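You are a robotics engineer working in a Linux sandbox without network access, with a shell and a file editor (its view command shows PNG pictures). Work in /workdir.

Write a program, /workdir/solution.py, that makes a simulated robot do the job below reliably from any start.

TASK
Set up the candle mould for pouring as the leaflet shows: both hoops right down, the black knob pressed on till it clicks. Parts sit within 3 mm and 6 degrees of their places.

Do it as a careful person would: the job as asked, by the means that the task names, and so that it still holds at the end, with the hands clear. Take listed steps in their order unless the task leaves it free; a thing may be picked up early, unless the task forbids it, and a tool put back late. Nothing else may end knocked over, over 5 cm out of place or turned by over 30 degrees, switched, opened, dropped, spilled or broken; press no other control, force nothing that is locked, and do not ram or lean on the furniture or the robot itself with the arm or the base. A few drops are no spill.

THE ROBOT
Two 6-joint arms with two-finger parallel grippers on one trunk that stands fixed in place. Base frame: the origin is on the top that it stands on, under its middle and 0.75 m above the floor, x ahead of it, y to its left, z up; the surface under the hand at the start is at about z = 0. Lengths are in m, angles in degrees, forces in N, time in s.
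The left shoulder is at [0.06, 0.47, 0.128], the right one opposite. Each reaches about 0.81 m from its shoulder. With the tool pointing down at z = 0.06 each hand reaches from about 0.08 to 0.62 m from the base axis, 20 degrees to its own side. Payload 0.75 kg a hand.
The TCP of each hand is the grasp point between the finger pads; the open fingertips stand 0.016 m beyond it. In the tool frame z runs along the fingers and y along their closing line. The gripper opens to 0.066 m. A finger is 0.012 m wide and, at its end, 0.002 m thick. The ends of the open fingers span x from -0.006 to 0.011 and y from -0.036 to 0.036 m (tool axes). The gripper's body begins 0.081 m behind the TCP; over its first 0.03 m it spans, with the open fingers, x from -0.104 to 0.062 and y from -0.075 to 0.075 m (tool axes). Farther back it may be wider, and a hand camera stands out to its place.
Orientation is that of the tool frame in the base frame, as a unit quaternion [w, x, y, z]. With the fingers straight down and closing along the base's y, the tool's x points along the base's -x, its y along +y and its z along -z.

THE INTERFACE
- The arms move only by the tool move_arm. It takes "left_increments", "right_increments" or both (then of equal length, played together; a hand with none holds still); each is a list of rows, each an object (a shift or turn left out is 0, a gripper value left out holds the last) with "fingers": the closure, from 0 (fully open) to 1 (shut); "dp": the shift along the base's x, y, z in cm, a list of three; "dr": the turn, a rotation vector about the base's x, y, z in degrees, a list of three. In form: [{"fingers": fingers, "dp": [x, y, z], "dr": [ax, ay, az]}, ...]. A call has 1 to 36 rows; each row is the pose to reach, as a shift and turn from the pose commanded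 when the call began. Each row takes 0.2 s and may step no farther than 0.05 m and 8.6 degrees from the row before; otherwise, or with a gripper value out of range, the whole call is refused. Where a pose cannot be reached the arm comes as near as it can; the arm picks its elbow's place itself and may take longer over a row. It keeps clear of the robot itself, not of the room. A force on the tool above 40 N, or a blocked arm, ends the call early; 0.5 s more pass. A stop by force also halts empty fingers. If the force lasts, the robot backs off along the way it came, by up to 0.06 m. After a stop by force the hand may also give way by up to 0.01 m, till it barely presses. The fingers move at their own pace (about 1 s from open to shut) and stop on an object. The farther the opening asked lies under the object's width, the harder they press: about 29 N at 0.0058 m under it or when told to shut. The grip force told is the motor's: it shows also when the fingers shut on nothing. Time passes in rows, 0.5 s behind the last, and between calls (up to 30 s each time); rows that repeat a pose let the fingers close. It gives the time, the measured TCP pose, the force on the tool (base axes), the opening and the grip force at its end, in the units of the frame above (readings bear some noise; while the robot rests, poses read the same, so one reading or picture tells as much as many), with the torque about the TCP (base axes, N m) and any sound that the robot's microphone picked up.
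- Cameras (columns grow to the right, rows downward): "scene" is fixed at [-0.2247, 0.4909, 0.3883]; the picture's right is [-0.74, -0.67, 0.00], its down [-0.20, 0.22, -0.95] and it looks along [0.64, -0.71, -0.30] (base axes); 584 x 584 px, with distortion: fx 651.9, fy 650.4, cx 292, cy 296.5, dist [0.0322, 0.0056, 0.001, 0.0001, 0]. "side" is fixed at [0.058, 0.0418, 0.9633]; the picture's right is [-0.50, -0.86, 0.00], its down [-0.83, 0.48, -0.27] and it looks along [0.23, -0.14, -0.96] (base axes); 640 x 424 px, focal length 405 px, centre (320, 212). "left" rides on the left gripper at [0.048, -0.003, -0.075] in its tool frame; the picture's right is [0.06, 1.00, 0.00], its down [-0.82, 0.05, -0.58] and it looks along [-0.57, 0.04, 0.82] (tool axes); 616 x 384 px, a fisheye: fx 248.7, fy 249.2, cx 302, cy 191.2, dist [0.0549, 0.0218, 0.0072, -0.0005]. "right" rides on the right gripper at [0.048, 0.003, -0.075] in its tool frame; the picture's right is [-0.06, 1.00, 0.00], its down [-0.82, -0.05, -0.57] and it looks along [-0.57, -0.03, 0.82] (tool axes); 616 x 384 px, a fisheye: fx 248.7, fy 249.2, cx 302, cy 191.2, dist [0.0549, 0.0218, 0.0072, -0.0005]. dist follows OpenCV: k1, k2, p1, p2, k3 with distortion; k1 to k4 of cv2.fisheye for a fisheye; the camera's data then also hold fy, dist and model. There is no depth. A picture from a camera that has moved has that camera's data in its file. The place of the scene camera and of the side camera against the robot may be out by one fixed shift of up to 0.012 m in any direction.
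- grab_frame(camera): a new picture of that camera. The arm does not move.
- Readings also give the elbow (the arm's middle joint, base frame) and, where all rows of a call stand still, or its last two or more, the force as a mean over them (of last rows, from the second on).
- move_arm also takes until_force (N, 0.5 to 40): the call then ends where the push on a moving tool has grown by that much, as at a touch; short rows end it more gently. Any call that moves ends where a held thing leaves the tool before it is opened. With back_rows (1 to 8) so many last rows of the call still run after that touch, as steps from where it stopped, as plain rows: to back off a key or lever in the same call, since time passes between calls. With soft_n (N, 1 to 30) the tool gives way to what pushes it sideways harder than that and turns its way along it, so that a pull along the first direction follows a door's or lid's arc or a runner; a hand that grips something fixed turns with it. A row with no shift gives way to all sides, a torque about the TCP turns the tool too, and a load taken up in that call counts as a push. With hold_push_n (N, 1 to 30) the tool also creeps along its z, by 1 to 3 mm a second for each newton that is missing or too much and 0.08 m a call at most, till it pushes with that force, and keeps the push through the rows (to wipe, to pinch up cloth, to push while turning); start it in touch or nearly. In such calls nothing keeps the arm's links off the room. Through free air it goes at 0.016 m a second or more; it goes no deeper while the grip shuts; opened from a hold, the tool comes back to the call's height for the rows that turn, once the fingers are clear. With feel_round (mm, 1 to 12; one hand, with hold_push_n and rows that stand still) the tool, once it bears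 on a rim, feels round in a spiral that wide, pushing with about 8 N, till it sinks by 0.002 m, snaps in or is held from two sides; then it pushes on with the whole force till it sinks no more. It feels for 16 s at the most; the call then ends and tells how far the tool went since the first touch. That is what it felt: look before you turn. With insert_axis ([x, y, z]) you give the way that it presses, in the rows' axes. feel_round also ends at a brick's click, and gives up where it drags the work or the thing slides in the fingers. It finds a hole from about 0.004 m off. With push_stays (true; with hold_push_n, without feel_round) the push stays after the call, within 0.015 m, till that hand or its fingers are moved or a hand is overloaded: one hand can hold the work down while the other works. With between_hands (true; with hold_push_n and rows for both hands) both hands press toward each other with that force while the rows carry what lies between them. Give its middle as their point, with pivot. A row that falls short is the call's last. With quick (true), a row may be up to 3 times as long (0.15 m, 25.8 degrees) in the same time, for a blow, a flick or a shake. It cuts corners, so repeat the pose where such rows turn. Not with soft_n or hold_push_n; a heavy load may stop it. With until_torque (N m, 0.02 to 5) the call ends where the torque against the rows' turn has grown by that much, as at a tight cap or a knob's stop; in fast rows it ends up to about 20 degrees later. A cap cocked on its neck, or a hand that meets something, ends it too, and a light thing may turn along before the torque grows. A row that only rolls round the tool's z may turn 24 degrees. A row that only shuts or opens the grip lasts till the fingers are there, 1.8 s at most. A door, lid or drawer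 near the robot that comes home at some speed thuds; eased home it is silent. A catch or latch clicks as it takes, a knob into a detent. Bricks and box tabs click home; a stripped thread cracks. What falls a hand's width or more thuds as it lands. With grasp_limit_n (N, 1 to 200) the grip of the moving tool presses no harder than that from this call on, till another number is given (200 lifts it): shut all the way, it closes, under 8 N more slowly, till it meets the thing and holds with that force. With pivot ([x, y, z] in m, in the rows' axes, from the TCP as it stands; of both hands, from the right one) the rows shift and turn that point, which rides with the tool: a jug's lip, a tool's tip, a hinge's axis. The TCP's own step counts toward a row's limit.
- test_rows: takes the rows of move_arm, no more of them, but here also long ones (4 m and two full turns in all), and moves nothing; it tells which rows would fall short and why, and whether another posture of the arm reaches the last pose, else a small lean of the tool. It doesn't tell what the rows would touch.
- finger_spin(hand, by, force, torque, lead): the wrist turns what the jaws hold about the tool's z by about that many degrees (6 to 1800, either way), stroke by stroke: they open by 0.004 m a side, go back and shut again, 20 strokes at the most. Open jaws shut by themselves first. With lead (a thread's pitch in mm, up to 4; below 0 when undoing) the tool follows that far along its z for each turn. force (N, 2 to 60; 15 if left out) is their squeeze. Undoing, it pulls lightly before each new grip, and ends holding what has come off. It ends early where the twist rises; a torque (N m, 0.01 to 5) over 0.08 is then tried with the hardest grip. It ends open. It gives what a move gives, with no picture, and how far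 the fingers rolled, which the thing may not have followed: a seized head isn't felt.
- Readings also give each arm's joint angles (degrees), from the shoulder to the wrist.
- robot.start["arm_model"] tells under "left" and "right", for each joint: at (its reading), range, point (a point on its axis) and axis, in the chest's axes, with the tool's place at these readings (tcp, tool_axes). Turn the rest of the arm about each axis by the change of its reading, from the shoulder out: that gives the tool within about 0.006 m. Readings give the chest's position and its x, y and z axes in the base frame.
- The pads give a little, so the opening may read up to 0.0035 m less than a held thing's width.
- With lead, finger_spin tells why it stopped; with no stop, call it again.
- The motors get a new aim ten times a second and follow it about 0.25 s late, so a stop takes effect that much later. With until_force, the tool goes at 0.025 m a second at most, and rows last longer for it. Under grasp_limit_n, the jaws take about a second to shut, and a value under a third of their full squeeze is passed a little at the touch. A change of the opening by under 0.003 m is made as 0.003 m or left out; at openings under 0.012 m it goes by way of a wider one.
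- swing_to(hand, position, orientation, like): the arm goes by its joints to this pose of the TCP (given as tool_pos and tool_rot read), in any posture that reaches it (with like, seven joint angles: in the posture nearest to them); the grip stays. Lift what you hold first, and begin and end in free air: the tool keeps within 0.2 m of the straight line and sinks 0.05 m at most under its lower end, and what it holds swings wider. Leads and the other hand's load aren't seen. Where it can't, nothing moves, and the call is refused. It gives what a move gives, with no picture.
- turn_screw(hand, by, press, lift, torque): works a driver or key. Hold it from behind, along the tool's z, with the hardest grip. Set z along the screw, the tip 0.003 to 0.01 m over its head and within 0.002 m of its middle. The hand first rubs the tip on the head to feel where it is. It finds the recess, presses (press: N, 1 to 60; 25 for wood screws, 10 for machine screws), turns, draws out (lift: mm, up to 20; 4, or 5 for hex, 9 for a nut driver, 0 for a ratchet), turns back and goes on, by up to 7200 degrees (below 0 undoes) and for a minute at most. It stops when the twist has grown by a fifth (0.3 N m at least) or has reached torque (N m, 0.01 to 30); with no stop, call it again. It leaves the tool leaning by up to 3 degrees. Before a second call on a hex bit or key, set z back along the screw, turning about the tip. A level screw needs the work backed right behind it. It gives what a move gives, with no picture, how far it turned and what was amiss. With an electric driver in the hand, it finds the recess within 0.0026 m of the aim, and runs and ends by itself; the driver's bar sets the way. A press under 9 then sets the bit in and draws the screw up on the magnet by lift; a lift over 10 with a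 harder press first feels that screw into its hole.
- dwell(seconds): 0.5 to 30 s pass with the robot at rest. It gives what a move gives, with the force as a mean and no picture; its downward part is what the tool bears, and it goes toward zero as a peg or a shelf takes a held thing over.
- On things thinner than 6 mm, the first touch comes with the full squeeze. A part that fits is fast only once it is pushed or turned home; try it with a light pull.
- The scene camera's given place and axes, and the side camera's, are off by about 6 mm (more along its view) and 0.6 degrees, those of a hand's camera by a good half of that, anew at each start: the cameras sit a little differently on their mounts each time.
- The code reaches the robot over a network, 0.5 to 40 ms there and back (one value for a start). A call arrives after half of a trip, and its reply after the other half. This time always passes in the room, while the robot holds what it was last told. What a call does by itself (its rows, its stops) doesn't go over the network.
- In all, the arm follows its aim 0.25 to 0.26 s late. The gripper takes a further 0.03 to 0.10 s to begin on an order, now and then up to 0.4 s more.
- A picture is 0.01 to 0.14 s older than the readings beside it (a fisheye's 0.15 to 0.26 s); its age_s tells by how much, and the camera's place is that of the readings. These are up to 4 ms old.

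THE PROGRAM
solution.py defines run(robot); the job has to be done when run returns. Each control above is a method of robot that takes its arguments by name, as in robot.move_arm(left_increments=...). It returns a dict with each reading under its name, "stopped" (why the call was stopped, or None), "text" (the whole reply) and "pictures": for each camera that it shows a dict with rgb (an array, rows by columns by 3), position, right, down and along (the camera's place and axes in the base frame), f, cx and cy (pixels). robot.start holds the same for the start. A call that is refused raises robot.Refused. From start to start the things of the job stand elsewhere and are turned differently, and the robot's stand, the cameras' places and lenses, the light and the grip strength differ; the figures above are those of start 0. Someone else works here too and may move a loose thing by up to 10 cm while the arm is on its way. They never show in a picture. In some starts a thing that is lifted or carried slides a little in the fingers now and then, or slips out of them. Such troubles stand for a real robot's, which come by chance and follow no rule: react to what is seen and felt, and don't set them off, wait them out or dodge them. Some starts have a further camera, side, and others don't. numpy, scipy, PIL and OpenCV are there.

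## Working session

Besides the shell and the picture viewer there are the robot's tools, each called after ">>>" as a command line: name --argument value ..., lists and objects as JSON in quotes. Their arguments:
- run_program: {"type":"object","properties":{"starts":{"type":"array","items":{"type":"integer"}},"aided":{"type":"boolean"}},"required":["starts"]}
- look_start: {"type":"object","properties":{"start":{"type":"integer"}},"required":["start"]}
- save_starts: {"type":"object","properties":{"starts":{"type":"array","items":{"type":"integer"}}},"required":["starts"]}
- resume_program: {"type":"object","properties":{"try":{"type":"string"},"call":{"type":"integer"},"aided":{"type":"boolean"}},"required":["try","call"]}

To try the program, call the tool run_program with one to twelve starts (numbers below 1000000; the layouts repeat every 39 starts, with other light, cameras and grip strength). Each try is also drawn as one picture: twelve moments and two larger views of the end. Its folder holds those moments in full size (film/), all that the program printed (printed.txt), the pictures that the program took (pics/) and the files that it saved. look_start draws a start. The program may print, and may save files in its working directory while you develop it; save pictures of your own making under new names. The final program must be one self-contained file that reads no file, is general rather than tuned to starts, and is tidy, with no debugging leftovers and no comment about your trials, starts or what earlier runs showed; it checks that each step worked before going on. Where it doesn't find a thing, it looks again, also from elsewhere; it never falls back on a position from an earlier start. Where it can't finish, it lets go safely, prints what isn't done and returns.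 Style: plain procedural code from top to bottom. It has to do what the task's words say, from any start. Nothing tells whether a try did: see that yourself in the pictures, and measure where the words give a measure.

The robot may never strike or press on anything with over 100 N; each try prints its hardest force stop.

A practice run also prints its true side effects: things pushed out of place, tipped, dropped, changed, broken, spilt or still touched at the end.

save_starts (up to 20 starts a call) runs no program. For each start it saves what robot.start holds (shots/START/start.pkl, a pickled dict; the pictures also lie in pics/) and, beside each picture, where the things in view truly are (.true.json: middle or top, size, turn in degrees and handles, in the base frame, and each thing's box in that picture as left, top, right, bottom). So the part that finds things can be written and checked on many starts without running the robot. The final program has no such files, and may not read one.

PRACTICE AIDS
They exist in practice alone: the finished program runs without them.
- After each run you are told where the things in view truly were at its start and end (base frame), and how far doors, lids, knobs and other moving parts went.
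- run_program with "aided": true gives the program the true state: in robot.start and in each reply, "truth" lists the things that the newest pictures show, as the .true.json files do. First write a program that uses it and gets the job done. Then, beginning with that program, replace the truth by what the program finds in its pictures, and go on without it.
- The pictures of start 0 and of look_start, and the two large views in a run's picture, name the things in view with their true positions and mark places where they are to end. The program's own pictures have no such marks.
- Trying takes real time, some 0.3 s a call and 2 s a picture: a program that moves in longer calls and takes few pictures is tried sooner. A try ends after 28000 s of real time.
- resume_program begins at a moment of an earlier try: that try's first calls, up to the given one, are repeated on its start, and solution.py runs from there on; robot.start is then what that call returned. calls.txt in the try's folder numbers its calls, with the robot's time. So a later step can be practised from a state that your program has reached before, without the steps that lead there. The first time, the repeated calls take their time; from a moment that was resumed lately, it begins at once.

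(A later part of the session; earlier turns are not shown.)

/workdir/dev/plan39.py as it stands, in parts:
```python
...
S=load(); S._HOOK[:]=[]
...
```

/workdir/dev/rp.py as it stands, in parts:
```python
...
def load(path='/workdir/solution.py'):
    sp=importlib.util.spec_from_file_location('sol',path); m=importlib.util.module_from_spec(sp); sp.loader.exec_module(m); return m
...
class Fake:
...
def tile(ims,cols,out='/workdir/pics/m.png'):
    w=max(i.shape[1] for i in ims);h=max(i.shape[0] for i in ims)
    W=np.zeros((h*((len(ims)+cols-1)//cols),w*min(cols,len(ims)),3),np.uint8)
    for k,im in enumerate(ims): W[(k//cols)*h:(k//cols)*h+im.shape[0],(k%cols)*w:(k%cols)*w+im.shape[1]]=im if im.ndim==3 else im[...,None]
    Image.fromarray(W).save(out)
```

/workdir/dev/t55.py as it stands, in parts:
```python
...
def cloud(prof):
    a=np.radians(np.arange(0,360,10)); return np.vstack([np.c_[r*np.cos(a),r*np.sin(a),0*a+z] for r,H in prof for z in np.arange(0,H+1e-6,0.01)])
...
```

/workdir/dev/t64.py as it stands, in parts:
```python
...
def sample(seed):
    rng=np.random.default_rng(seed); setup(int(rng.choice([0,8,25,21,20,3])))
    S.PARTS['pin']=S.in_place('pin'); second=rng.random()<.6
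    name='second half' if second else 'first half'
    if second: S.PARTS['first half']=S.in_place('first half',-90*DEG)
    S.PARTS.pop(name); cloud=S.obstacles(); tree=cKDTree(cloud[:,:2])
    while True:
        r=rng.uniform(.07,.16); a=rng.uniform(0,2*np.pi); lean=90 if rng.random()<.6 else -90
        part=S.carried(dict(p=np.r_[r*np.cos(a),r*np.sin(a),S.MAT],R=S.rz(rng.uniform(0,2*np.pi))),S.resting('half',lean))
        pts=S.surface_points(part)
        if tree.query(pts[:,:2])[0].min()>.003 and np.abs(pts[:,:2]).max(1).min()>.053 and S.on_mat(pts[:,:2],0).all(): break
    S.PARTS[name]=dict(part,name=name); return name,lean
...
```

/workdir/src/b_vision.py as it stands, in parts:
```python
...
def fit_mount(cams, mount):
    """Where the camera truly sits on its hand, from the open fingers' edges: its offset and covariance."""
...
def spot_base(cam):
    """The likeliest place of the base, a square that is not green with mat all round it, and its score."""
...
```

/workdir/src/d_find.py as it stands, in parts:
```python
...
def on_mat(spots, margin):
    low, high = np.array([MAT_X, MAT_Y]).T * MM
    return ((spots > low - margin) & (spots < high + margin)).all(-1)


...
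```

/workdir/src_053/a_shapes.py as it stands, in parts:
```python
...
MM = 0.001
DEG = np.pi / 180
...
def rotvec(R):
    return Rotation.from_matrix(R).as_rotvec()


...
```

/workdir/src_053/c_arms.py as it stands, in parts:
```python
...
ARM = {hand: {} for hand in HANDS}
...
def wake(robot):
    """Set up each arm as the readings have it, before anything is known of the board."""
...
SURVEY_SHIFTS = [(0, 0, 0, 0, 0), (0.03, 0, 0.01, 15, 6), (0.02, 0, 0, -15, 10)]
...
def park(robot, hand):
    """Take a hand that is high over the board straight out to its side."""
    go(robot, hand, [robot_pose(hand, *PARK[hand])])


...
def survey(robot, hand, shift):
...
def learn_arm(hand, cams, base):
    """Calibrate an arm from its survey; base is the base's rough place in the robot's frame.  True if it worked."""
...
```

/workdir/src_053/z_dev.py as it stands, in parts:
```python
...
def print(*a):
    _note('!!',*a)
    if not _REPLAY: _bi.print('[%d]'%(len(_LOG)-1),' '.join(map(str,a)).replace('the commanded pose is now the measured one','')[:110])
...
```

```bash
cd /workdir/dev; python3 - <<'EOF'
s=open('t64.py').read()
s=s.replace("tree=cKDTree(cloud[:,:2])","tree=cKDTree(cloud)").replace("rng.uniform(.07,.16)","rng.uniform(.07,.125)")
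s=s.replace("if tree.query(pts[:,:2])[0].min()>.003 and np.abs(pts[:,:2]).max(1).min()>.053 and S.on_mat(pts[:,:2],0).all(): break",
"d=tree.query(pts)[0].min()\n        if .002<d<.008 and not ((np.abs(pts[:,:2]).max(1)<.052)&(pts[:,2]<.025)).any() and S.on_mat(pts[:,:2],0).all(): break")
open('t64.py','w').write(s)
EOF
export OMP_NUM_THREADS=1 OPENBLAS_NUM_THREADS=1; time timeout 570 python3 t64.py 0 200
```

```text
(64, 'second half', -90, array([91., 32.]), -93, 'second half', inf, None, 1.5)
(105, 'first half', -90, array([-39., -80.]), 2, 'first half', inf, None, 2.4)
(129, 'second half', -90, array([34., 78.]), -3, 'second half', inf, None, 1.4)
(160, 'second half', -90, array([ 86., -29.]), 84, 'second half', inf, None, 1.6)
(180, 'first half', -90, array([ 84., -20.]), -107, 'first half', inf, None, 1.2)
200 none 5 neighbour 6 cpu 1.3255000000000001
real	2m19.553s
user	4m30.930s
sys	0m0.284s
```

>>> run_program --starts '[654,655,656,657,658,659,660,661,662,677,685,695]'

```text
start 654: the program ran to its end; ended at 674 s after 278 calls; force stops 0; side effects: none; picture: runs/057_start654/film.png
truly, at the start (base frame, m): wick pin middle [0.362, 0.022, 0.087], turned -10.0 degrees; mould half middle [0.291, 0.063, 0.059], turned -54.0 degrees; mould half middle [0.225, 0.103, 0.059], turned -5.0 degrees; large hoop middle [0.272, -0.294, 0.017], turned 140.0 degrees; small hoop middle [0.277, -0.418, 0.017], turned -111.0 degrees; pouring collar middle [0.503, -0.226, 0.023], turned -124.0 degrees; centring bar middle [0.453, -0.425, 0.016], turned 53.0 degrees; wick knob middle [0.36, 0.133, 0.02], turned 144.0 degrees; tea towel middle [0.421, 0.5, 0.003], its own corners [[0.536, 0.667, 0.001], [0.531, 0.665, 0.003], [0.532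, 0.659, 0.004], [0.532, 0.654, 0.006]], 26% lying open; mould base middle [0.365, -0.115, 0.022], turned -90.0 degrees; mould kit board middle [0.385, -0.115, 0.011], turned -90.0 degrees
truly, at the end (base frame, m): wick pin middle [0.365, -0.115, 0.093], turned -13.0 degrees; mould half middle [0.365, -0.126, 0.075], turned -89.0 degrees; mould half middle [0.365, -0.103, 0.075], turned 91.0 degrees; large hoop middle [0.365, -0.114, 0.043], turned 141.0 degrees; small hoop middle [0.365, -0.114, 0.095], turned -81.0 degrees; pouring collar middle [0.365, -0.115, 0.127], turned -79.0 degrees; centring bar middle [0.365, -0.114, 0.148], turned 89.0 degrees; wick knob middle [0.365, -0.115, 0.168], turned 67.0 degrees; tea towel middle [0.421, 0.5, 0.003], its own corners [[0.536, 0.667, 0.001], [0.531, 0.665, 0.003], [0.532, 0.659, 0.004], [0.532, 0.654, 0.006]], 26% lying open
[278] The mould is set up.

start 655: the program ran to its end; ended at 593 s after 259 calls; force stops 0; side effects: none; picture: runs/057_start655/film.png
truly, at the start (base frame, m): wick pin middle [0.291, 0.023, 0.087], turned 87.0 degrees; mould half middle [0.189, -0.029, 0.059], turned 111.0 degrees; mould half middle [0.2, -0.131, 0.059], turned -81.0 degrees; large hoop middle [0.181, -0.218, 0.017], turned 76.0 degrees; small hoop middle [0.191, -0.366, 0.017], turned 157.0 degrees; pouring collar middle [0.44, -0.147, 0.023], turned -110.0 degrees; centring bar middle [0.353, -0.443, 0.016], turned 93.0 degrees; wick knob middle [0.319, 0.144, 0.02], turned 29.0 degrees; tea towel middle [0.372, 0.45, 0.003], its own corners [[0.486, 0.617, 0.001], [0.481, 0.615, 0.003], [0.482, 0.609, 0.004], [0.482, 0.604, 0.006]], 26% lying open; mould base middle [0.315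, -0.165, 0.022], turned -90.0 degrees; mould kit board middle [0.335, -0.165, 0.011], turned -90.0 degrees
truly, at the end (base frame, m): wick pin middle [0.315, -0.165, 0.093], turned 71.0 degrees; mould half middle [0.315, -0.153, 0.075], turned 91.0 degrees; mould half middle [0.315, -0.176, 0.075], turned -89.0 degrees; large hoop middle [0.315, -0.165, 0.043], turned 34.0 degrees; small hoop middle [0.315, -0.165, 0.095], turned 142.0 degrees; pouring collar middle [0.316, -0.165, 0.127], turned -109.0 degrees; centring bar middle [0.315, -0.165, 0.148], turned 90.0 degrees; wick knob middle [0.315, -0.165, 0.168], turned -19.0 degrees; tea towel middle [0.372, 0.45, 0.003], its own corners [[0.486, 0.617, 0.001], [0.481, 0.615, 0.003], [0.482, 0.609, 0.004], [0.482, 0.604, 0.006]], 26% lying open; mould base middle [0.315, -0.165, 0.022], turned -90.0 degrees; mould kit board middle [0.335, -0.165, 0.011], turned -90.0 degrees
[182] bar: the right arm was stopped: stopped in row 6 (right hand): the held thing left the tool; 
[259] The mould is set up.

start 656: the program ran to its end; ended at 816 s after 325 calls; force stops 0; side effects: none; picture: runs/057_start656/film.png
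truly, at the start (base frame, m): wick pin middle [0.459, -0.108, 0.02], turned 29.0 degrees; mould half middle [0.235, -0.066, 0.059], turned 27.0 degrees; mould half middle [0.335, 0.204, 0.059], turned -103.0 degrees; large hoop middle [0.234, -0.18, 0.017], turned 104.0 degrees; small hoop middle [0.258, -0.266, 0.017], turned 33.0 degrees; pouring collar middle [0.44, -0.228, 0.023], turned -114.0 degrees; centring bar middle [0.46, -0.373, 0.016], turned -39.0 degrees; wick knob middle [0.484, 0.139, 0.02], turned 156.0 degrees; mould base middle [0.365, -0.115, 0.022], turned -90.0 degrees; mould kit board middle [0.385, -0.115, 0.011], turned -90.0 degrees; mould leaflet middle [0.67, -0.115, 0.133], turned -90.0 degrees
truly, at the end (base frame, m): wick pin middle [0.365, -0.115, 0.093], turned -166.0 degrees; mould half middle [0.365, -0.103, 0.075], turned 90.0 degrees; mould half middle [0.365, -0.126, 0.075], turned -90.0 degrees; large hoop middle [0.365, -0.115, 0.043], turned 58.0 degrees; small hoop middle [0.365, -0.115, 0.095], turned 33.0 degrees; pouring collar middle [0.365, -0.115, 0.127], turned -125.0 degrees; centring bar middle [0.366, -0.115, 0.148], turned 90.0 degrees; wick knob middle [0.365, -0.115, 0.168], turned 96.0 degrees; tea towel middle [0.422, 0.5, 0.003], its own corners [[0.536, 0.667, 0.001], [0.531, 0.665, 0.003], [0.532, 0.658, 0.004], [0.532, 0.654, 0.006]], 26% lying open
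[101] second half: the right arm was stopped: stopped in row 6 (right hand): the held thing left the tool; 
[325] The mould is set up.

start 657: the program ran to its end; ended at 170 s after 75 calls; force stops 0; side effects: none; picture: runs/057_start657/film.png
truly, at the start (base frame, m): wick pin middle [0.483, -0.155, 0.087], turned 139.0 degrees; mould half middle [0.232, 0.012, 0.059], turned -144.0 degrees; mould half middle [0.299, 0.028, 0.059], turned 19.0 degrees; large hoop middle [0.256, -0.248, 0.017], turned -160.0 degrees; small hoop middle [0.247, -0.396, 0.017], turned 161.0 degrees; pouring collar middle [0.514, -0.249, 0.023], turned -84.0 degrees; centring bar middle [0.374, -0.445, 0.016], turned -137.0 degrees; wick knob middle [0.468, 0.122, 0.02], turned -114.0 degrees; tea towel middle [0.422, 0.45, 0.003], its own corners [[0.536, 0.617, 0.001], [0.531, 0.615, 0.003], [0.532, 0.609, 0.004], [0.532, 0.604, 0.006]], 26% lying open; mould base middle [0.365, -0.165, 0.022], turned -90.0 degrees
truly, at the end (base frame, m): wick pin middle [0.483, -0.155, 0.087], turned 139.0 degrees; mould half middle [0.232, 0.012, 0.059], turned -144.0 degrees; mould half middle [0.299, 0.028, 0.059], turned 19.0 degrees; large hoop middle [0.256, -0.248, 0.017], turned -160.0 degrees; small hoop middle [0.247, -0.396, 0.017], turned 161.0 degrees; pouring collar middle [0.514, -0.249, 0.023], turned -84.0 degrees; centring bar middle [0.374, -0.445, 0.016], turned -137.0 degrees; wick knob middle [0.468, 0.122, 0.02], turned -114.0 degrees; tea towel middle [0.422, 0.45, 0.003], its own corners [[0.536, 0.617, 0.001], [0.531, 0.615, 0.003], [0.532, 0.609, 0.004], [0.532, 0.604, 0.006]], 26% lying open; mould base middle [0.365, -0.165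, 0.022], turned -90.0 degrees; mould kit board middle [0.385, -0.165, 0.011], turned -90.0 degrees
[75] pin: the board is nowhere to be seen
[75] Not done: pin, first half, second half, large hoop, small hoop, collar, bar, knob

start 658: the program ran to its end; ended at 647 s after 268 calls; force stops 0; side effects: none; picture: runs/057_start658/film.png
truly, at the start (base frame, m): wick pin middle [0.473, -0.091, 0.087], turned -162.0 degrees; mould half middle [0.251, -0.075, 0.059], turned 119.0 degrees; mould half middle [0.279, 0.181, 0.059], turned 0.0 degrees; large hoop middle [0.27, -0.239, 0.017], turned -145.0 degrees; small hoop middle [0.276, -0.357, 0.017], turned -170.0 degrees; pouring collar middle [0.491, 0.082, 0.023], turned 172.0 degrees; centring bar middle [0.449, -0.395, 0.016], turned -115.0 degrees; wick knob middle [0.405, 0.149, 0.02], turned 166.0 degrees; mould base middle [0.365, -0.115, 0.022], turned -90.0 degrees; mould kit board middle [0.385, -0.115, 0.011], turned -90.0 degrees; mould leaflet middle [0.67, -0.115, 0.133], turned -90.0 degrees
truly, at the end (base frame, m): wick pin middle [0.365, -0.115, 0.093], turned -154.0 degrees; mould half middle [0.365, -0.127, 0.075], turned -89.0 degrees; mould half middle [0.365, -0.104, 0.075], turned 91.0 degrees; large hoop middle [0.365, -0.115, 0.043], turned -146.0 degrees; small hoop middle [0.365, -0.115, 0.095], turned -155.0 degrees; pouring collar middle [0.366, -0.115, 0.127], turned 172.0 degrees; centring bar middle [0.365, -0.115, 0.148], turned -90.0 degrees; wick knob middle [0.365, -0.115, 0.168], turned 136.0 degrees; tea towel middle [0.422, 0.5, 0.003], its own corners [[0.536, 0.667, 0.001], [0.531, 0.665, 0.003], [0.532, 0.658, 0.004], [0.532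, 0.654, 0.006]], 26% lying open
[194] bar: the right arm was stopped: stopped in row 9 (right hand): the held thing left the tool; 
[268] The mould is set up.

start 659: the program ran to its end; ended at 853 s after 405 calls; force stops 0; side effects: none; picture: runs/057_start659/film.png
truly, at the start (base frame, m): wick pin middle [0.485, -0.016, 0.087], turned 8.0 degrees; mould half middle [0.328, 0.061, 0.059], turned -93.0 degrees; mould half middle [0.256, -0.072, 0.059], turned 92.0 degrees; large hoop middle [0.307, -0.303, 0.017], turned -112.0 degrees; small hoop middle [0.302, -0.424, 0.017], turned -27.0 degrees; pouring collar middle [0.484, -0.106, 0.023], turned 50.0 degrees; centring bar middle [0.467, -0.392, 0.016], turned -125.0 degrees; wick knob middle [0.387, 0.122, 0.02], turned -81.0 degrees; tea towel middle [0.422, 0.5, 0.003], its own corners [[0.536, 0.667, 0.001], [0.531, 0.665, 0.003], [0.532, 0.658, 0.004], [0.532, 0.654, 0.006]], 26% lying open; mould base middle [0.365, -0.115, 0.022], turned -90.0 degrees; mould kit board middle [0.385, -0.115, 0.011], turned -90.0 degrees
truly, at the end (base frame, m): wick pin middle [0.365, -0.115, 0.093], turned 105.0 degrees; mould half middle [0.365, -0.103, 0.075], turned 90.0 degrees; mould half middle [0.365, -0.127, 0.075], turned -91.0 degrees; large hoop middle [0.365, -0.115, 0.043], turned -98.0 degrees; small hoop middle [0.365, -0.115, 0.095], turned 20.0 degrees; pouring collar middle [0.365, -0.115, 0.127], turned 5.0 degrees; centring bar middle [0.365, -0.115, 0.148], turned -90.0 degrees; wick knob middle [0.365, -0.115, 0.168], turned -113.0 degrees; tea towel middle [0.422, 0.5, 0.003], its own corners [[0.536, 0.667, 0.001], [0.531, 0.665, 0.003], [0.532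, 0.658, 0.004], [0.532, 0.654, 0.006]], 26% lying open
[167] pin: it won't go down
[327] bar: the right arm was stopped: stopped in row 5 (right hand): the held thing left the tool; 
[363] knob: it isn't where it was
[405] The mould is set up.

start 660: the program ran to its end; ended at 729 s after 310 calls; force stops 0; side effects: none; picture: runs/057_start660/film.png
truly, at the start (base frame, m): wick pin middle [0.379, -0.268, 0.087], turned 180.0 degrees; mould half middle [0.26, 0.09, 0.059], turned 34.0 degrees; mould half middle [0.25, 0.023, 0.059], turned 91.0 degrees; large hoop middle [0.301, -0.218, 0.017], turned 76.0 degrees; small hoop middle [0.304, -0.387, 0.017], turned 85.0 degrees; pouring collar middle [0.497, -0.236, 0.023], turned -62.0 degrees; centring bar middle [0.475, -0.394, 0.016], turned -113.0 degrees; wick knob middle [0.464, 0.172, 0.02], turned -149.0 degrees; tea towel middle [0.421, 0.5, 0.003], its own corners [[0.536, 0.667, 0.001], [0.531, 0.665, 0.003], [0.532, 0.659, 0.004], [0.532, 0.654, 0.006]], 26% lying open; thumb nut middle [0.515, -0.4, 0.667], turned -90.0 degrees; thumb nut middle [0.515, -0.345, 0.667], turned -90.0 degrees; mould base middle [0.365, -0.115, 0.022], turned -90.0 degrees; mould kit board middle [0.385, -0.115, 0.011], turned -90.0 degrees; thumb nut middle [0.515, -0.29, 0.667], turned -90.0 degrees
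truly, at the end (base frame, m): wick pin middle [0.365, -0.115, 0.093], turned -166.0 degrees; mould half middle [0.365, -0.127, 0.075], turned -89.0 degrees; mould half middle [0.365, -0.104, 0.075], turned 91.0 degrees; large hoop middle [0.365, -0.115, 0.043], turned -147.0 degrees; small hoop middle [0.364, -0.115, 0.095], turned 114.0 degrees; pouring collar middle [0.365, -0.115, 0.127], turned -16.0 degrees; centring bar middle [0.364, -0.116, 0.148], turned -90.0 degrees; wick knob middle [0.365, -0.116, 0.168], turned 166.0 degrees; tea towel middle [0.421, 0.5, 0.003], its own corners [[0.536, 0.667, 0.001], [0.531, 0.665, 0.003], [0.532, 0.659, 0.004], [0.532, 0.654, 0.006]], 26% lying open
[98] second half: the right arm was stopped: stopped in row 6 (right hand): the held thing left the tool; 
[213] bar: it isn't where it was
[227] bar: the right arm was stopped: stopped in row 6 (right hand): the held thing left the tool; 
[310] The mould is set up.

start 661: the program ran to its end; ended at 662 s after 282 calls; force stops 0; side effects: none; picture: runs/057_start661/film.png
truly, at the start (base frame, m): wick pin middle [0.362, -0.024, 0.087], turned 100.0 degrees; mould half middle [0.229, 0.077, 0.059], turned 121.0 degrees; mould half middle [0.278, 0.149, 0.059], turned 87.0 degrees; large hoop middle [0.248, -0.179, 0.017], turned 83.0 degrees; small hoop middle [0.322, -0.296, 0.017], turned 138.0 degrees; pouring collar middle [0.484, -0.064, 0.023], turned 61.0 degrees; centring bar middle [0.442, -0.36, 0.016], turned 88.0 degrees; wick knob middle [0.358, 0.158, 0.02], turned 14.0 degrees; mould base middle [0.365, -0.115, 0.022], turned -90.0 degrees; mould kit board middle [0.385, -0.115, 0.011], turned -90.0 degrees; mould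 leaflet middle [0.67, -0.115, 0.133], turned -90.0 degrees
truly, at the end (base frame, m): wick pin middle [0.365, -0.115, 0.093], turned 86.0 degrees; mould half middle [0.366, -0.103, 0.075], turned 89.0 degrees; mould half middle [0.365, -0.126, 0.075], turned -90.0 degrees; large hoop middle [0.365, -0.114, 0.043], turned 34.0 degrees; small hoop middle [0.365, -0.115, 0.095], turned 155.0 degrees; pouring collar middle [0.365, -0.114, 0.127], turned 59.0 degrees; centring bar middle [0.365, -0.115, 0.148], turned 90.0 degrees; wick knob middle [0.365, -0.115, 0.168], turned -2.0 degrees; tea towel middle [0.421, 0.5, 0.003], its own corners [[0.536, 0.667, 0.001], [0.531, 0.665, 0.003], [0.532, 0.659, 0.004], [0.532, 0.654, 0.006]], 26% lying open
[282] The mould is set up.

start 662: the program ran to its end; ended at 630 s after 254 calls; force stops 0; side effects: none; picture: runs/057_start662/film.png
truly, at the start (base frame, m): wick pin middle [0.437, 0.104, 0.087], turned 81.0 degrees; mould half middle [0.233, 0.118, 0.059], turned -156.0 degrees; mould half middle [0.233, 0.049, 0.059], turned -140.0 degrees; large hoop middle [0.279, -0.243, 0.017], turned -168.0 degrees; small hoop middle [0.262, -0.326, 0.017], turned 117.0 degrees; pouring collar middle [0.438, -0.265, 0.023], turned -128.0 degrees; centring bar middle [0.384, -0.366, 0.02], turned 50.0 degrees; wick knob middle [0.465, 0.209, 0.02], turned -80.0 degrees; mould base middle [0.365, -0.115, 0.022], turned -90.0 degrees; mould kit board middle [0.385, -0.115, 0.011], turned -90.0 degrees; mould leaflet middle [0.668, -0.125, 0.133], turned -90.0 degrees
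truly, at the end (base frame, m): wick pin middle [0.365, -0.115, 0.093], turned 169.0 degrees; mould half middle [0.365, -0.127, 0.075], turned -89.0 degrees; mould half middle [0.365, -0.104, 0.075], turned 90.0 degrees; large hoop middle [0.365, -0.115, 0.043], turned 177.0 degrees; small hoop middle [0.364, -0.115, 0.095], turned 134.0 degrees; pouring collar middle [0.365, -0.115, 0.127], turned -113.0 degrees; centring bar middle [0.365, -0.115, 0.148], turned 90.0 degrees; wick knob middle [0.365, -0.115, 0.168], turned -141.0 degrees; tea towel middle [0.422, 0.5, 0.003], its own corners [[0.536, 0.667, 0.001], [0.531, 0.665, 0.003], [0.532, 0.658, 0.004], [0.532, 0.654, 0.006]], 26% lying open
[254] The mould is set up.

start 677: the program ran to its end; ended at 636 s after 253 calls; force stops 0; side effects: none; picture: runs/057_start677/film.png
truly, at the start (base frame, m): wick pin middle [0.307, 0.041, 0.02], turned -119.0 degrees; mould half middle [0.277, 0.103, 0.059], turned -87.0 degrees; mould half middle [0.248, -0.105, 0.059], turned 140.0 degrees; large hoop middle [0.232, -0.221, 0.017], turned 19.0 degrees; small hoop middle [0.321, -0.289, 0.017], turned -96.0 degrees; pouring collar middle [0.522, -0.224, 0.023], turned 72.0 degrees; centring bar middle [0.429, -0.433, 0.016], turned -26.0 degrees; wick knob middle [0.413, 0.201, 0.02], turned 62.0 degrees; tea towel middle [0.421, 0.5, 0.003], its own corners [[0.536, 0.667, 0.001], [0.531, 0.665, 0.003], [0.532, 0.659, 0.004], [0.532, 0.654, 0.006]], 26% lying open; mould base middle [0.365, -0.115, 0.022], turned -90.0 degrees; mould kit board middle [0.385, -0.115, 0.011], turned -90.0 degrees
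truly, at the end (base frame, m): wick pin middle [0.365, -0.115, 0.093], turned -35.0 degrees; mould half middle [0.365, -0.103, 0.075], turned 90.0 degrees; mould half middle [0.365, -0.126, 0.075], turned -90.0 degrees; large hoop middle [0.365, -0.115, 0.043], turned 13.0 degrees; small hoop middle [0.365, -0.115, 0.095], turned -81.0 degrees; pouring collar middle [0.365, -0.115, 0.127], turned 27.0 degrees; centring bar middle [0.365, -0.115, 0.148], turned 90.0 degrees; wick knob middle [0.365, -0.115, 0.168], turned 16.0 degrees; tea towel middle [0.421, 0.5, 0.003], its own corners [[0.536, 0.667, 0.001], [0.531, 0.665, 0.003], [0.532, 0.659, 0.004], [0.532, 0.654, 0.006]], 26% lying open
[253] The mould is set up.

start 685: the program ran to its end; ended at 569 s after 233 calls; force stops 0; side effects: none; picture: runs/057_start685/film.png
truly, at the start (base frame, m): wick pin middle [0.544, 0.018, 0.051], turned -93.0 degrees; mould half middle [0.263, -0.045, 0.059], turned 28.0 degrees; mould half middle [0.243, 0.042, 0.059], turned 73.0 degrees; large hoop middle [0.243, -0.197, 0.017], turned 145.0 degrees; small hoop middle [0.273, -0.314, 0.017], turned -19.0 degrees; pouring collar middle [0.486, -0.113, 0.023], turned -61.0 degrees; centring bar middle [0.457, -0.415, 0.016], turned -83.0 degrees; wick knob middle [0.361, 0.168, 0.02], turned -149.0 degrees; tea towel middle [0.422, 0.5, 0.003], its own corners [[0.536, 0.667, 0.001], [0.531, 0.665, 0.003], [0.532, 0.658, 0.004], [0.532, 0.654, 0.006]], 26% lying open; mould base middle [0.365, -0.115, 0.022], turned -90.0 degrees; mould kit board middle [0.385, -0.115, 0.011], turned -90.0 degrees
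truly, at the end (base frame, m): wick pin middle [0.365, -0.115, 0.093], turned -12.0 degrees; mould half middle [0.365, -0.127, 0.075], turned -89.0 degrees; mould half middle [0.365, -0.103, 0.075], turned 91.0 degrees; large hoop middle [0.365, -0.115, 0.043], turned 116.0 degrees; small hoop middle [0.365, -0.115, 0.095], turned -1.0 degrees; pouring collar middle [0.365, -0.115, 0.127], turned -31.0 degrees; centring bar middle [0.365, -0.115, 0.148], turned -91.0 degrees; wick knob middle [0.365, -0.115, 0.168], turned -164.0 degrees; tea towel middle [0.422, 0.5, 0.003], its own corners [[0.536, 0.667, 0.001], [0.531, 0.665, 0.003], [0.532, 0.658, 0.004], [0.532, 0.654, 0.006]], 26% lying open
[233] The mould is set up.

start 695: the program ran to its end; ended at 671 s after 275 calls; force stops 0; side effects: none; picture: runs/057_start695/film.png
truly, at the start (base frame, m): wick pin middle [0.459, -0.108, 0.02], turned 29.0 degrees; mould half middle [0.235, -0.066, 0.059], turned 27.0 degrees; mould half middle [0.335, 0.204, 0.059], turned -103.0 degrees; large hoop middle [0.234, -0.18, 0.017], turned 104.0 degrees; small hoop middle [0.258, -0.266, 0.017], turned 33.0 degrees; pouring collar middle [0.44, -0.228, 0.023], turned -114.0 degrees; centring bar middle [0.46, -0.373, 0.016], turned -39.0 degrees; wick knob middle [0.484, 0.139, 0.02], turned 156.0 degrees; mould base middle [0.365, -0.115, 0.022], turned -90.0 degrees; mould kit board middle [0.385, -0.115, 0.011], turned -90.0 degrees; mould leaflet middle [0.67, -0.115, 0.133], turned -90.0 degrees
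truly, at the end (base frame, m): wick pin middle [0.365, -0.115, 0.093], turned 158.0 degrees; mould half middle [0.365, -0.126, 0.075], turned -90.0 degrees; mould half middle [0.364, -0.103, 0.075], turned 90.0 degrees; large hoop middle [0.364, -0.115, 0.043], turned 57.0 degrees; small hoop middle [0.364, -0.115, 0.095], turned 47.0 degrees; pouring collar middle [0.365, -0.114, 0.127], turned -128.0 degrees; centring bar middle [0.365, -0.115, 0.148], turned 90.0 degrees; wick knob middle [0.365, -0.115, 0.168], turned 96.0 degrees; tea towel middle [0.422, 0.5, 0.003], its own corners [[0.536, 0.667, 0.001], [0.531, 0.665, 0.003], [0.532, 0.658, 0.004], [0.532, 0.654, 0.006]], 26% lying open
[160] small hoop: it isn't where it was
[275] The mould is set up.
```

```bash
cd /workdir; cat runs/057_start657/notes.txt | cut -c1-160 | head -70; cd dev; cat rp.py; python3 - <<'EOF'
import pickle,numpy as np
from PIL import Image
L=pickle.load(open('/workdir/runs/057_start657/log.pkl','rb'))
P=[list(r['pictures'].values())[0]['rgb'] for n,k,r in L if n=='grab_frame']
print(len(P))
ims=P[:11]+[P[0]*0]
Image.fromarray(np.vstack([np.hstack(ims[i:i+3]) for i in range(0,12,3)])).resize((1386,1152)).save('/workdir/pics/m.png')
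EOF
```

```text
  register pic11 0.17/83 (12.5 24.2 -3.5)
  register pic11 0.34/166 (40.5 -54.1 21.6)
  register pic11 0.07/34 (26.2 -4.2 -14.5)
  register pic11 0.19/96 (9.1 42.6 -24.6)
  register pic11 0.14/75 (15.6 -2.7 4.6)
  register pic11 0.17/83 (12.5 24.2 -3.5)
  register pic11 0.34/166 (40.5 -54.1 21.6)
  register pic11 0.07/34 (26.2 -4.2 -14.5)
  register pic11 0.19/96 (9.1 42.6 -24.6)
  register pic11 0.14/75 (15.6 -2.7 4.6)
  register pic22 0.08/46 (12.5 21.3 -2.7)
  register pic22 0.11/38 (-2.9 1.9 -24.4)
  register pic22 0.14/37 (-46.9 -22.9 36.9)
  register pic22 0.16/39 (8.8 14.9 -9.0)
  register pic22 0.09/68 (5.3 1.7 -0.3)
  register pic22 0.09/60 (-55.6 -10.8 15.5)
  register pic22 0.08/46 (12.5 21.3 -2.7)
  register pic22 0.11/38 (-2.9 1.9 -24.4)
  register pic22 0.14/37 (-46.9 -22.9 36.9)
  register pic22 0.16/39 (8.8 14.9 -9.0)
  register pic22 0.09/68 (5.3 1.7 -0.3)
  register pic22 0.09/60 (-55.6 -10.8 15.5)
  register pic33 0.20/97 (-13.8 30.9 0.1)
  register pic33 0.35/68 (-7.1 5.8 0.8)
  register pic33 0.26/153 (15.1 -38.7 20.5)
  register pic33 0.22/98 (19.8 -61.8 21.3)
  register pic33 0.16/88 (43.0 -5.2 1.0)
  register pic33 0.17/99 (0.8 4.1 -0.9)
  register pic33 0.20/97 (-13.8 30.9 0.1)
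  register pic33 0.35/68 (-7.1 5.8 0.8)
  register pic33 0.26/153 (15.1 -38.7 20.5)
  register pic33 0.22/98 (19.8 -61.8 21.3)
  register pic33 0.16/88 (43.0 -5.2 1.0)
  register pic33 0.17/99 (0.8 4.1 -0.9)
!! pin: the board is nowhere to be seen
!! Not done: pin, first half, second half, large hoop, small hoop, collar, bar, knob
cpu 5 s, calls 75, pictures 33
import pickle,sys,os,numpy as np,cv2,importlib.util
from PIL import Image
np.set_printoptions(precision=2,suppress=True,linewidth=200)
os.environ['REPLAY']='1'
def load(path='/workdir/solution.py'):
    sp=importlib.util.spec_from_file_location('sol',path); m=importlib.util.module_from_spec(sp); sp.loader.exec_module(m); return m
class End(BaseException): pass
class Fake:
    Refused=type('Refused',(Exception,),{})
    def __init__(s,run): s.L=pickle.load(open(f'/workdir/runs/{run}/log.pkl','rb')); s.start=s.L[0][2]; s.i=0
    def __getattr__(s,n):
        def call(**k):
            s.i+=1
            if s.i>=len(s.L) or s.L[s.i][0]!=n: print('replay ends at',s.i,n); raise End()
            return s.L[s.i][2]
        return call
def draw(cam,sets,s=2,box=None,gamma=0.8,text=''):
    x0,y0,x1,y1=box or (0,0,616,384)
    im=(255*(np.clip(cam['img'][y0:y1,x0:x1],0,255)/255.)**gamma).astype(np.uint8)
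    im=cv2.resize(im,None,fx=s,fy=s,interpolation=cv2.INTER_CUBIC)
    for uv,col in sets:
        for u,v in uv:
            if abs(u)<2000 and abs(v)<2000: cv2.circle(im,(int(((u-x0+.5)*s-.5)*16),int(((v-y0+.5)*s-.5)*16)),10,col,-1,cv2.LINE_AA,4)
    cv2.putText(im,text,(4,14),0,.5,(255,255,0),1,cv2.LINE_AA)
    return im
def tile(ims,cols,out='/workdir/pics/m.png'):
    w=max(i.shape[1] for i in ims);h=max(i.shape[0] for i in ims)
    W=np.zeros((h*((len(ims)+cols-1)//cols),w*min(cols,len(ims)),3),np.uint8)
    for k,im in enumerate(ims): W[(k//cols)*h:(k//cols)*h+im.shape[0],(k%cols)*w:(k%cols)*w+im.shape[1]]=im if im.ndim==3 else im[...,None]
    Image.fromarray(W).save(out)
33
```

View /workdir/pics/m.png

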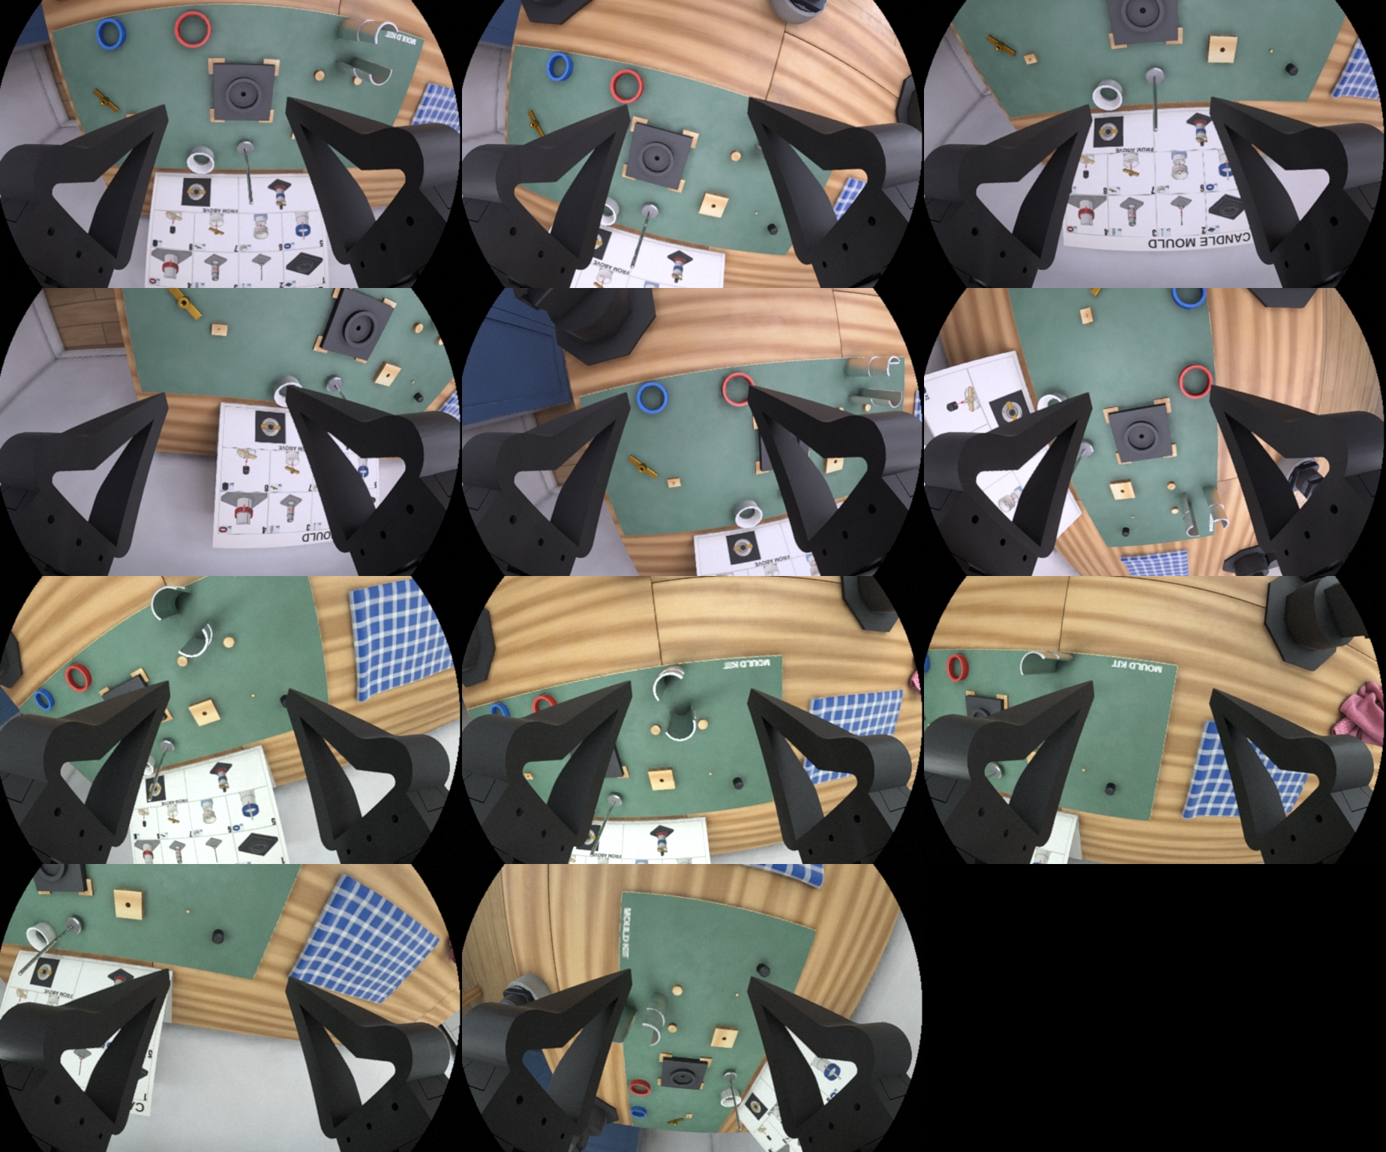

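```bash
cd /workdir/dev; sed -n 1,148p ../src/b_vision.py; cat > t65.py <<'EOF'
from rp import *
S=load(); S._HOOK[:]=[]; MM,DEG=S.MM,S.DEG
F=Fake(sys.argv[1]); S.wake(F)
S.park(F,'left'); right,left=S.survey(F,'right',S.SURVEY_SHIFTS[0]),S.survey(F,'left',S.SURVEY_SHIFTS[0])
print([ (s[0].round(3),round(float(s[1]),2)) for s in map(S.spot_base,right)])
print([ (s[0].round(3),round(float(s[1]),2)) for s in map(S.spot_base,left)])
for h,c in (('right',right),('left',left)): print(h,S.fit_mount(c,S.ARM[h]['mount'])[0]/np.r_[[DEG]*3,[MM]*3])
def hook(tag,*a):
    if tag=='register': print(a[0]['hand'],'%.2f/%.0f doubt %.1f'%(a[1]['fit'],a[1]['support'],a[2]),S.rotvec(a[1]['R'])/DEG,a[1]['p']*1e3)
S._HOOK.append(hook)
base=max((S.spot_base(cam) for cam in right), key=lambda spot: spot[1])[0]
print(S.learn_arm('right',right,base)); print(S.ARM['right']['errors']/np.r_[[DEG]*6,[MM]*3,[DEG]*3,[MM]*3])
tile([(c['green']*255).astype(np.uint8) for c in right[:3]+left[:3]],3)
EOF
python3 t65.py 057_start657
```

```text
# ---------------------------------------------------------------- pictures

def project(cam, X):
    Y = local(cam, X)
    r = np.hypot(Y[..., 0], Y[..., 1]) + 1e-12
    t = np.arctan2(r, Y[..., 2])
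    t2, k = np.minimum(t, 1.5) ** 2, cam["dist"]
    scale = t * (1 + t2 * (k[0] + t2 * (k[1] + t2 * (k[2] + t2 * k[3])))) / r
    return Y[..., :2] * scale[..., None] * cam["focal"] + cam["centre"]


def rays_of(cam, uv):
    xy = (uv - cam["centre"]) / cam["focal"]
    d, k = norm(xy) + 1e-12, cam["dist"]
    t = d
    for _ in range(12):
        t2 = t * t
        t = 0.5 * t + 0.5 * d / (1 + t2 * (k[0] + t2 * (k[1] + t2 * (k[2] + t2 * k[3]))))
    return np.concatenate([xy * (np.sin(t) / d)[..., None], np.cos(t)[..., None]], -1) @ cam["R"].T


def in_view(cam, uv):
    return ((uv > 4) & (uv < cam["size"] - 5)).all(-1) & (norm(uv - cam["centre"]) < 295)


def sample(image, uv):
    flat = uv.reshape(-1, 2).astype(np.float32)
    grid = np.vstack([flat, np.zeros((1024 - len(flat) % 1024, 2), np.float32)]).reshape(-1, 1024, 2)
    out = cv2.remap(image, grid, None, cv2.INTER_LINEAR, borderMode=cv2.BORDER_REPLICATE)
    return out.reshape((-1,) + image.shape[2:])[:len(flat)].reshape(uv.shape[:-1] + image.shape[2:])


def blur(image, sigma):
    return cv2.GaussianBlur(image.astype(np.float32), (0, 0), sigma)


def greenness(img):
    """1 on the mat and 0 elsewhere."""
    r, g, b = img.transpose(2, 0, 1)
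    excess = np.minimum(g - r, 1.5 * (g - b)) / (g + 15)
    usual = np.median(excess[excess > 0.1]) if (excess > 0.1).sum() > 500 else 0.2
    return np.clip((excess / usual - 0.2) / 0.6, 0, 1).astype(np.float32)


def own_fingers(cam):
    return [carried(cam, finger) for finger in cam["fingers"]]


def select(edges, keep):
    return {key: value[keep] for key, value in edges.items()}


def face_down(b):
    """Whether a body is a half that lies on its cut faces.  Then its flanks mirror the ground and don't show."""
    return b.get("kind") == "half" and b["R"][2, 0] > 0.8


def seen_edges(cam, b, others, spacing=3.0):
    """The points of a body's edges that this camera sees, with the tones expected on both sides."""
    X, T = outline(b, cam["p"], spacing / cam["focal"][0])
    scene = [b] + others + own_fingers(cam)
    sight = world(b, X) - cam["p"]
    flank = face_down(b) & ((X[:, 0] < 8 * MM) | (np.abs(T[:, 2]) > 0.5))
    keep = np.flatnonzero(in_view(cam, project(cam, world(b, X))) & ~flank)
    distance = norm(sight[keep])
    keep = keep[cast(scene, cam["p"], sight[keep] / distance[:, None])[0] > distance - 0.3 * MM]
    X, T = X[keep], T[keep]
    uv = project(cam, world(b, X))
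    along = project(cam, world(b, X + 1e-5 * T)) - uv
    across = along[:, ::-1] * [-1, 1] / (norm(along)[:, None] + 1e-12)
    tone = cast(scene, cam["p"], rays_of(cam, np.vstack([uv - across, uv + across])))[1].reshape(2, -1).T
    to_green = (tone[:, 1] == "green").astype(float) - (tone[:, 0] == "green")
    return select(dict(X=X, uv=uv, across=across, tone=tone, to_green=to_green), (tone != "finger").all(1))


def colour_steps(cam, edges, reach):
    """The three strongest colour steps across each edge point: their offsets (px) and strengths."""
    s = np.arange(-reach - 1, reach + 1.01, 0.5)
    n = edges["across"]
    line = edges["uv"][:, None] + s[None, :, None] * n[:, None]
    profile = np.mean([sample(cam["img"], line + k * n[:, None, ::-1] * [1, -1]) for k in (-1, 0, 1)], 0)
    step = norm(profile[:, 2:] - profile[:, :-2])
    a, b, c = step[:, :-2], step[:, 1:-1], step[:, 2:]
    peak = np.where((b >= a) & (b > c), b, 0)
    i, k = np.arange(len(n))[:, None], np.argsort(-peak, axis=1)[:, :3]
    offset = s[2:-2][k] + 0.25 * (a - c)[i, k] / np.minimum((a - 2 * b + c)[i, k], -1e-6)
    return np.where(peak[i, k] > 0, offset, 99), peak[i, k] / (3 + 0.04 * profile.mean((1, 2))[:, None])


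def green_steps(cam, edges, reach):
    """As colour_steps, but only steps onto the mat count, and only the expected way round."""
    s = np.arange(-reach - 2, reach + 2.01)
    profile = sample(cam["green"], edges["uv"][:, None] + s[None, :, None] * edges["across"][:, None])
    step = (profile[:, 2:] - profile[:, :-2]) * edges["to_green"][:, None]
    a, b, c = step[:, :-2], step[:, 1:-1], step[:, 2:]
    peak = np.where((b >= a) & (b > c) & (b > 0.2), b, 0)
    k = np.argsort(-peak, axis=1)[:, :3]
    strength = np.take_along_axis(peak, k, 1)
    return np.where(strength > 0, s[2:-2][k], 99), 4 * strength


def match(moved, offset, strength, scale):
    """Pair each edge point with its likeliest step: the distance left and a weight."""
    left = moved[:, None] - offset
    weight = np.minimum(strength / 2, 1) ** 2 / (1 + (left / scale) ** 2) ** 2
    i, k = np.arange(len(left)), weight.argmax(1)
    return left[i, k], weight[i, k]


WIDE = [(green_steps, 40, 16)] * 2
COARSE = [(green_steps, 20, 8), (green_steps, 12, 4), (green_steps, 6, 2)]
NEAR = [(colour_steps, 8, 3)]
FINE = [(colour_steps, 4, 1.5), (colour_steps, 3, 0.8), (colour_steps, 2, 0.8)]


def spread(turns, shifts, turn_axes=np.eye(3), shift_axes=np.eye(3)):
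    """A pose's covariance from its spread about (degrees) and along (mm) three axes."""
    axes = block_diag(turn_axes, shift_axes)
    return axes @ np.diag(np.r_[np.ones(3) * turns * DEG, np.ones(3) * shifts * MM] ** 2) @ axes.T


def refine(cams, b, others, cov, stages, pivot=np.zeros(3), prior=None):
    """Fit a body's pose to the edges in the pictures; cov is the prior's, about the body's point pivot."""
    b, prior, info = dict(b), prior or b, np.linalg.inv(cov)
    for finder, reach, scale in stages:
        found = []
        for cam in cams:
            edges = seen_edges(cam, b, others)
            if finder is green_steps:
                edges = select(edges, edges["to_green"] != 0)
            if len(edges["uv"]):
                found.append((cam, edges, *finder(cam, edges, reach)))
        for _ in range(4):
            centre = world(b, pivot)
            H, weights = info.copy(), np.zeros(0)
            g = info @ np.r_[rotvec(b["R"] @ prior["R"].T), centre - world(prior, pivot)]
            for cam, edges, offset, strength in found:
                W = world(b, edges["X"])
                uv = project(cam, W)
                D = np.stack([((project(cam, W + 1e-5 * a) - uv) * edges["across"]).sum(1) for a in np.eye(3)], 1)
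                J = 1e5 * np.c_[np.cross(W - centre, D), D] / max(scale, 1)
                left, weight = match(((uv - edges["uv"]) * edges["across"]).sum(1), offset, strength, scale)
                H += J.T @ (J * weight[:, None])
                g += J.T @ (weight * left) / max(scale, 1)
                weights = np.r_[weights, weight]
            step = -np.linalg.solve(H, g)
            b["R"] = turn(step[:3]) @ b["R"]
            b["p"] = centre + step[3:] - b["R"] @ pivot
[(array([ 0.38, -0.58]), 0.55), (array([ 0.15, -0.52]), 0.46), (array([ 0.36, -0.54]), 0.5), (array([ 0.39, -0.58]), 0.41), (array([ 0.57, -0.58]), 0.51), (array([ 0.6 , -0.47]), 0.49)]
[(array([0.61, 0.05]), 0.92), (array([0.15, 0.12]), 0.62), (array([0.57, 0.1 ]), 0.89), (array([0.59, 0.1 ]), 0.85), (array([ 0.37, -0.16]), 1.6)]
right [ 0.08  0.13  0.21 -3.99 -0.06 -1.28]
left [-0.4  -0.22 -0.51  1.74 -2.25 -1.18]
right 0.17/83 doubt 17.9 [ 1.99 -0.55 -4.31] [-41.   -19.49 -10.27]
right 0.34/166 doubt 17.9 [-1.22 -4.84 -4.05] [-25.91  38.9   -7.84]
right 0.07/34 doubt 17.9 [ 2.58 -9.02 -0.92] [17.79 17.89  3.76]
right 0.49/76 doubt 17.9 [ 0.86 -1.58 -3.92] [-27.01 -18.4   -3.63]
right 0.19/96 doubt 17.9 [12.41 -0.63 -4.9 ] [-44.59  26.83 -74.41]
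right 0.14/75 doubt 17.9 [-0.67 -1.2  -5.64] [-28.9   -4.68  -1.46]
right 0.17/83 doubt 17.9 [ 1.99 -0.55 -4.31] [-41.   -19.49 -10.27]
right 0.34/166 doubt 17.9 [-1.22 -4.84 -4.05] [-25.91  38.9   -7.84]
right 0.07/34 doubt 17.9 [ 2.58 -9.02 -0.92] [17.79 17.89  3.76]
right 0.49/76 doubt 17.9 [ 0.86 -1.58 -3.92] [-27.01 -18.4   -3.63]
right 0.19/96 doubt 17.9 [12.41 -0.63 -4.9 ] [-44.59  26.83 -74.41]
right 0.14/75 doubt 17.9 [-0.67 -1.2  -5.64] [-28.9   -4.68  -1.46]
False
[   0.      0.      0.      0.      0.      0.   -317.    114.36  128.      0.08    0.13    0.21   -3.99   -0.06   -1.28]
```

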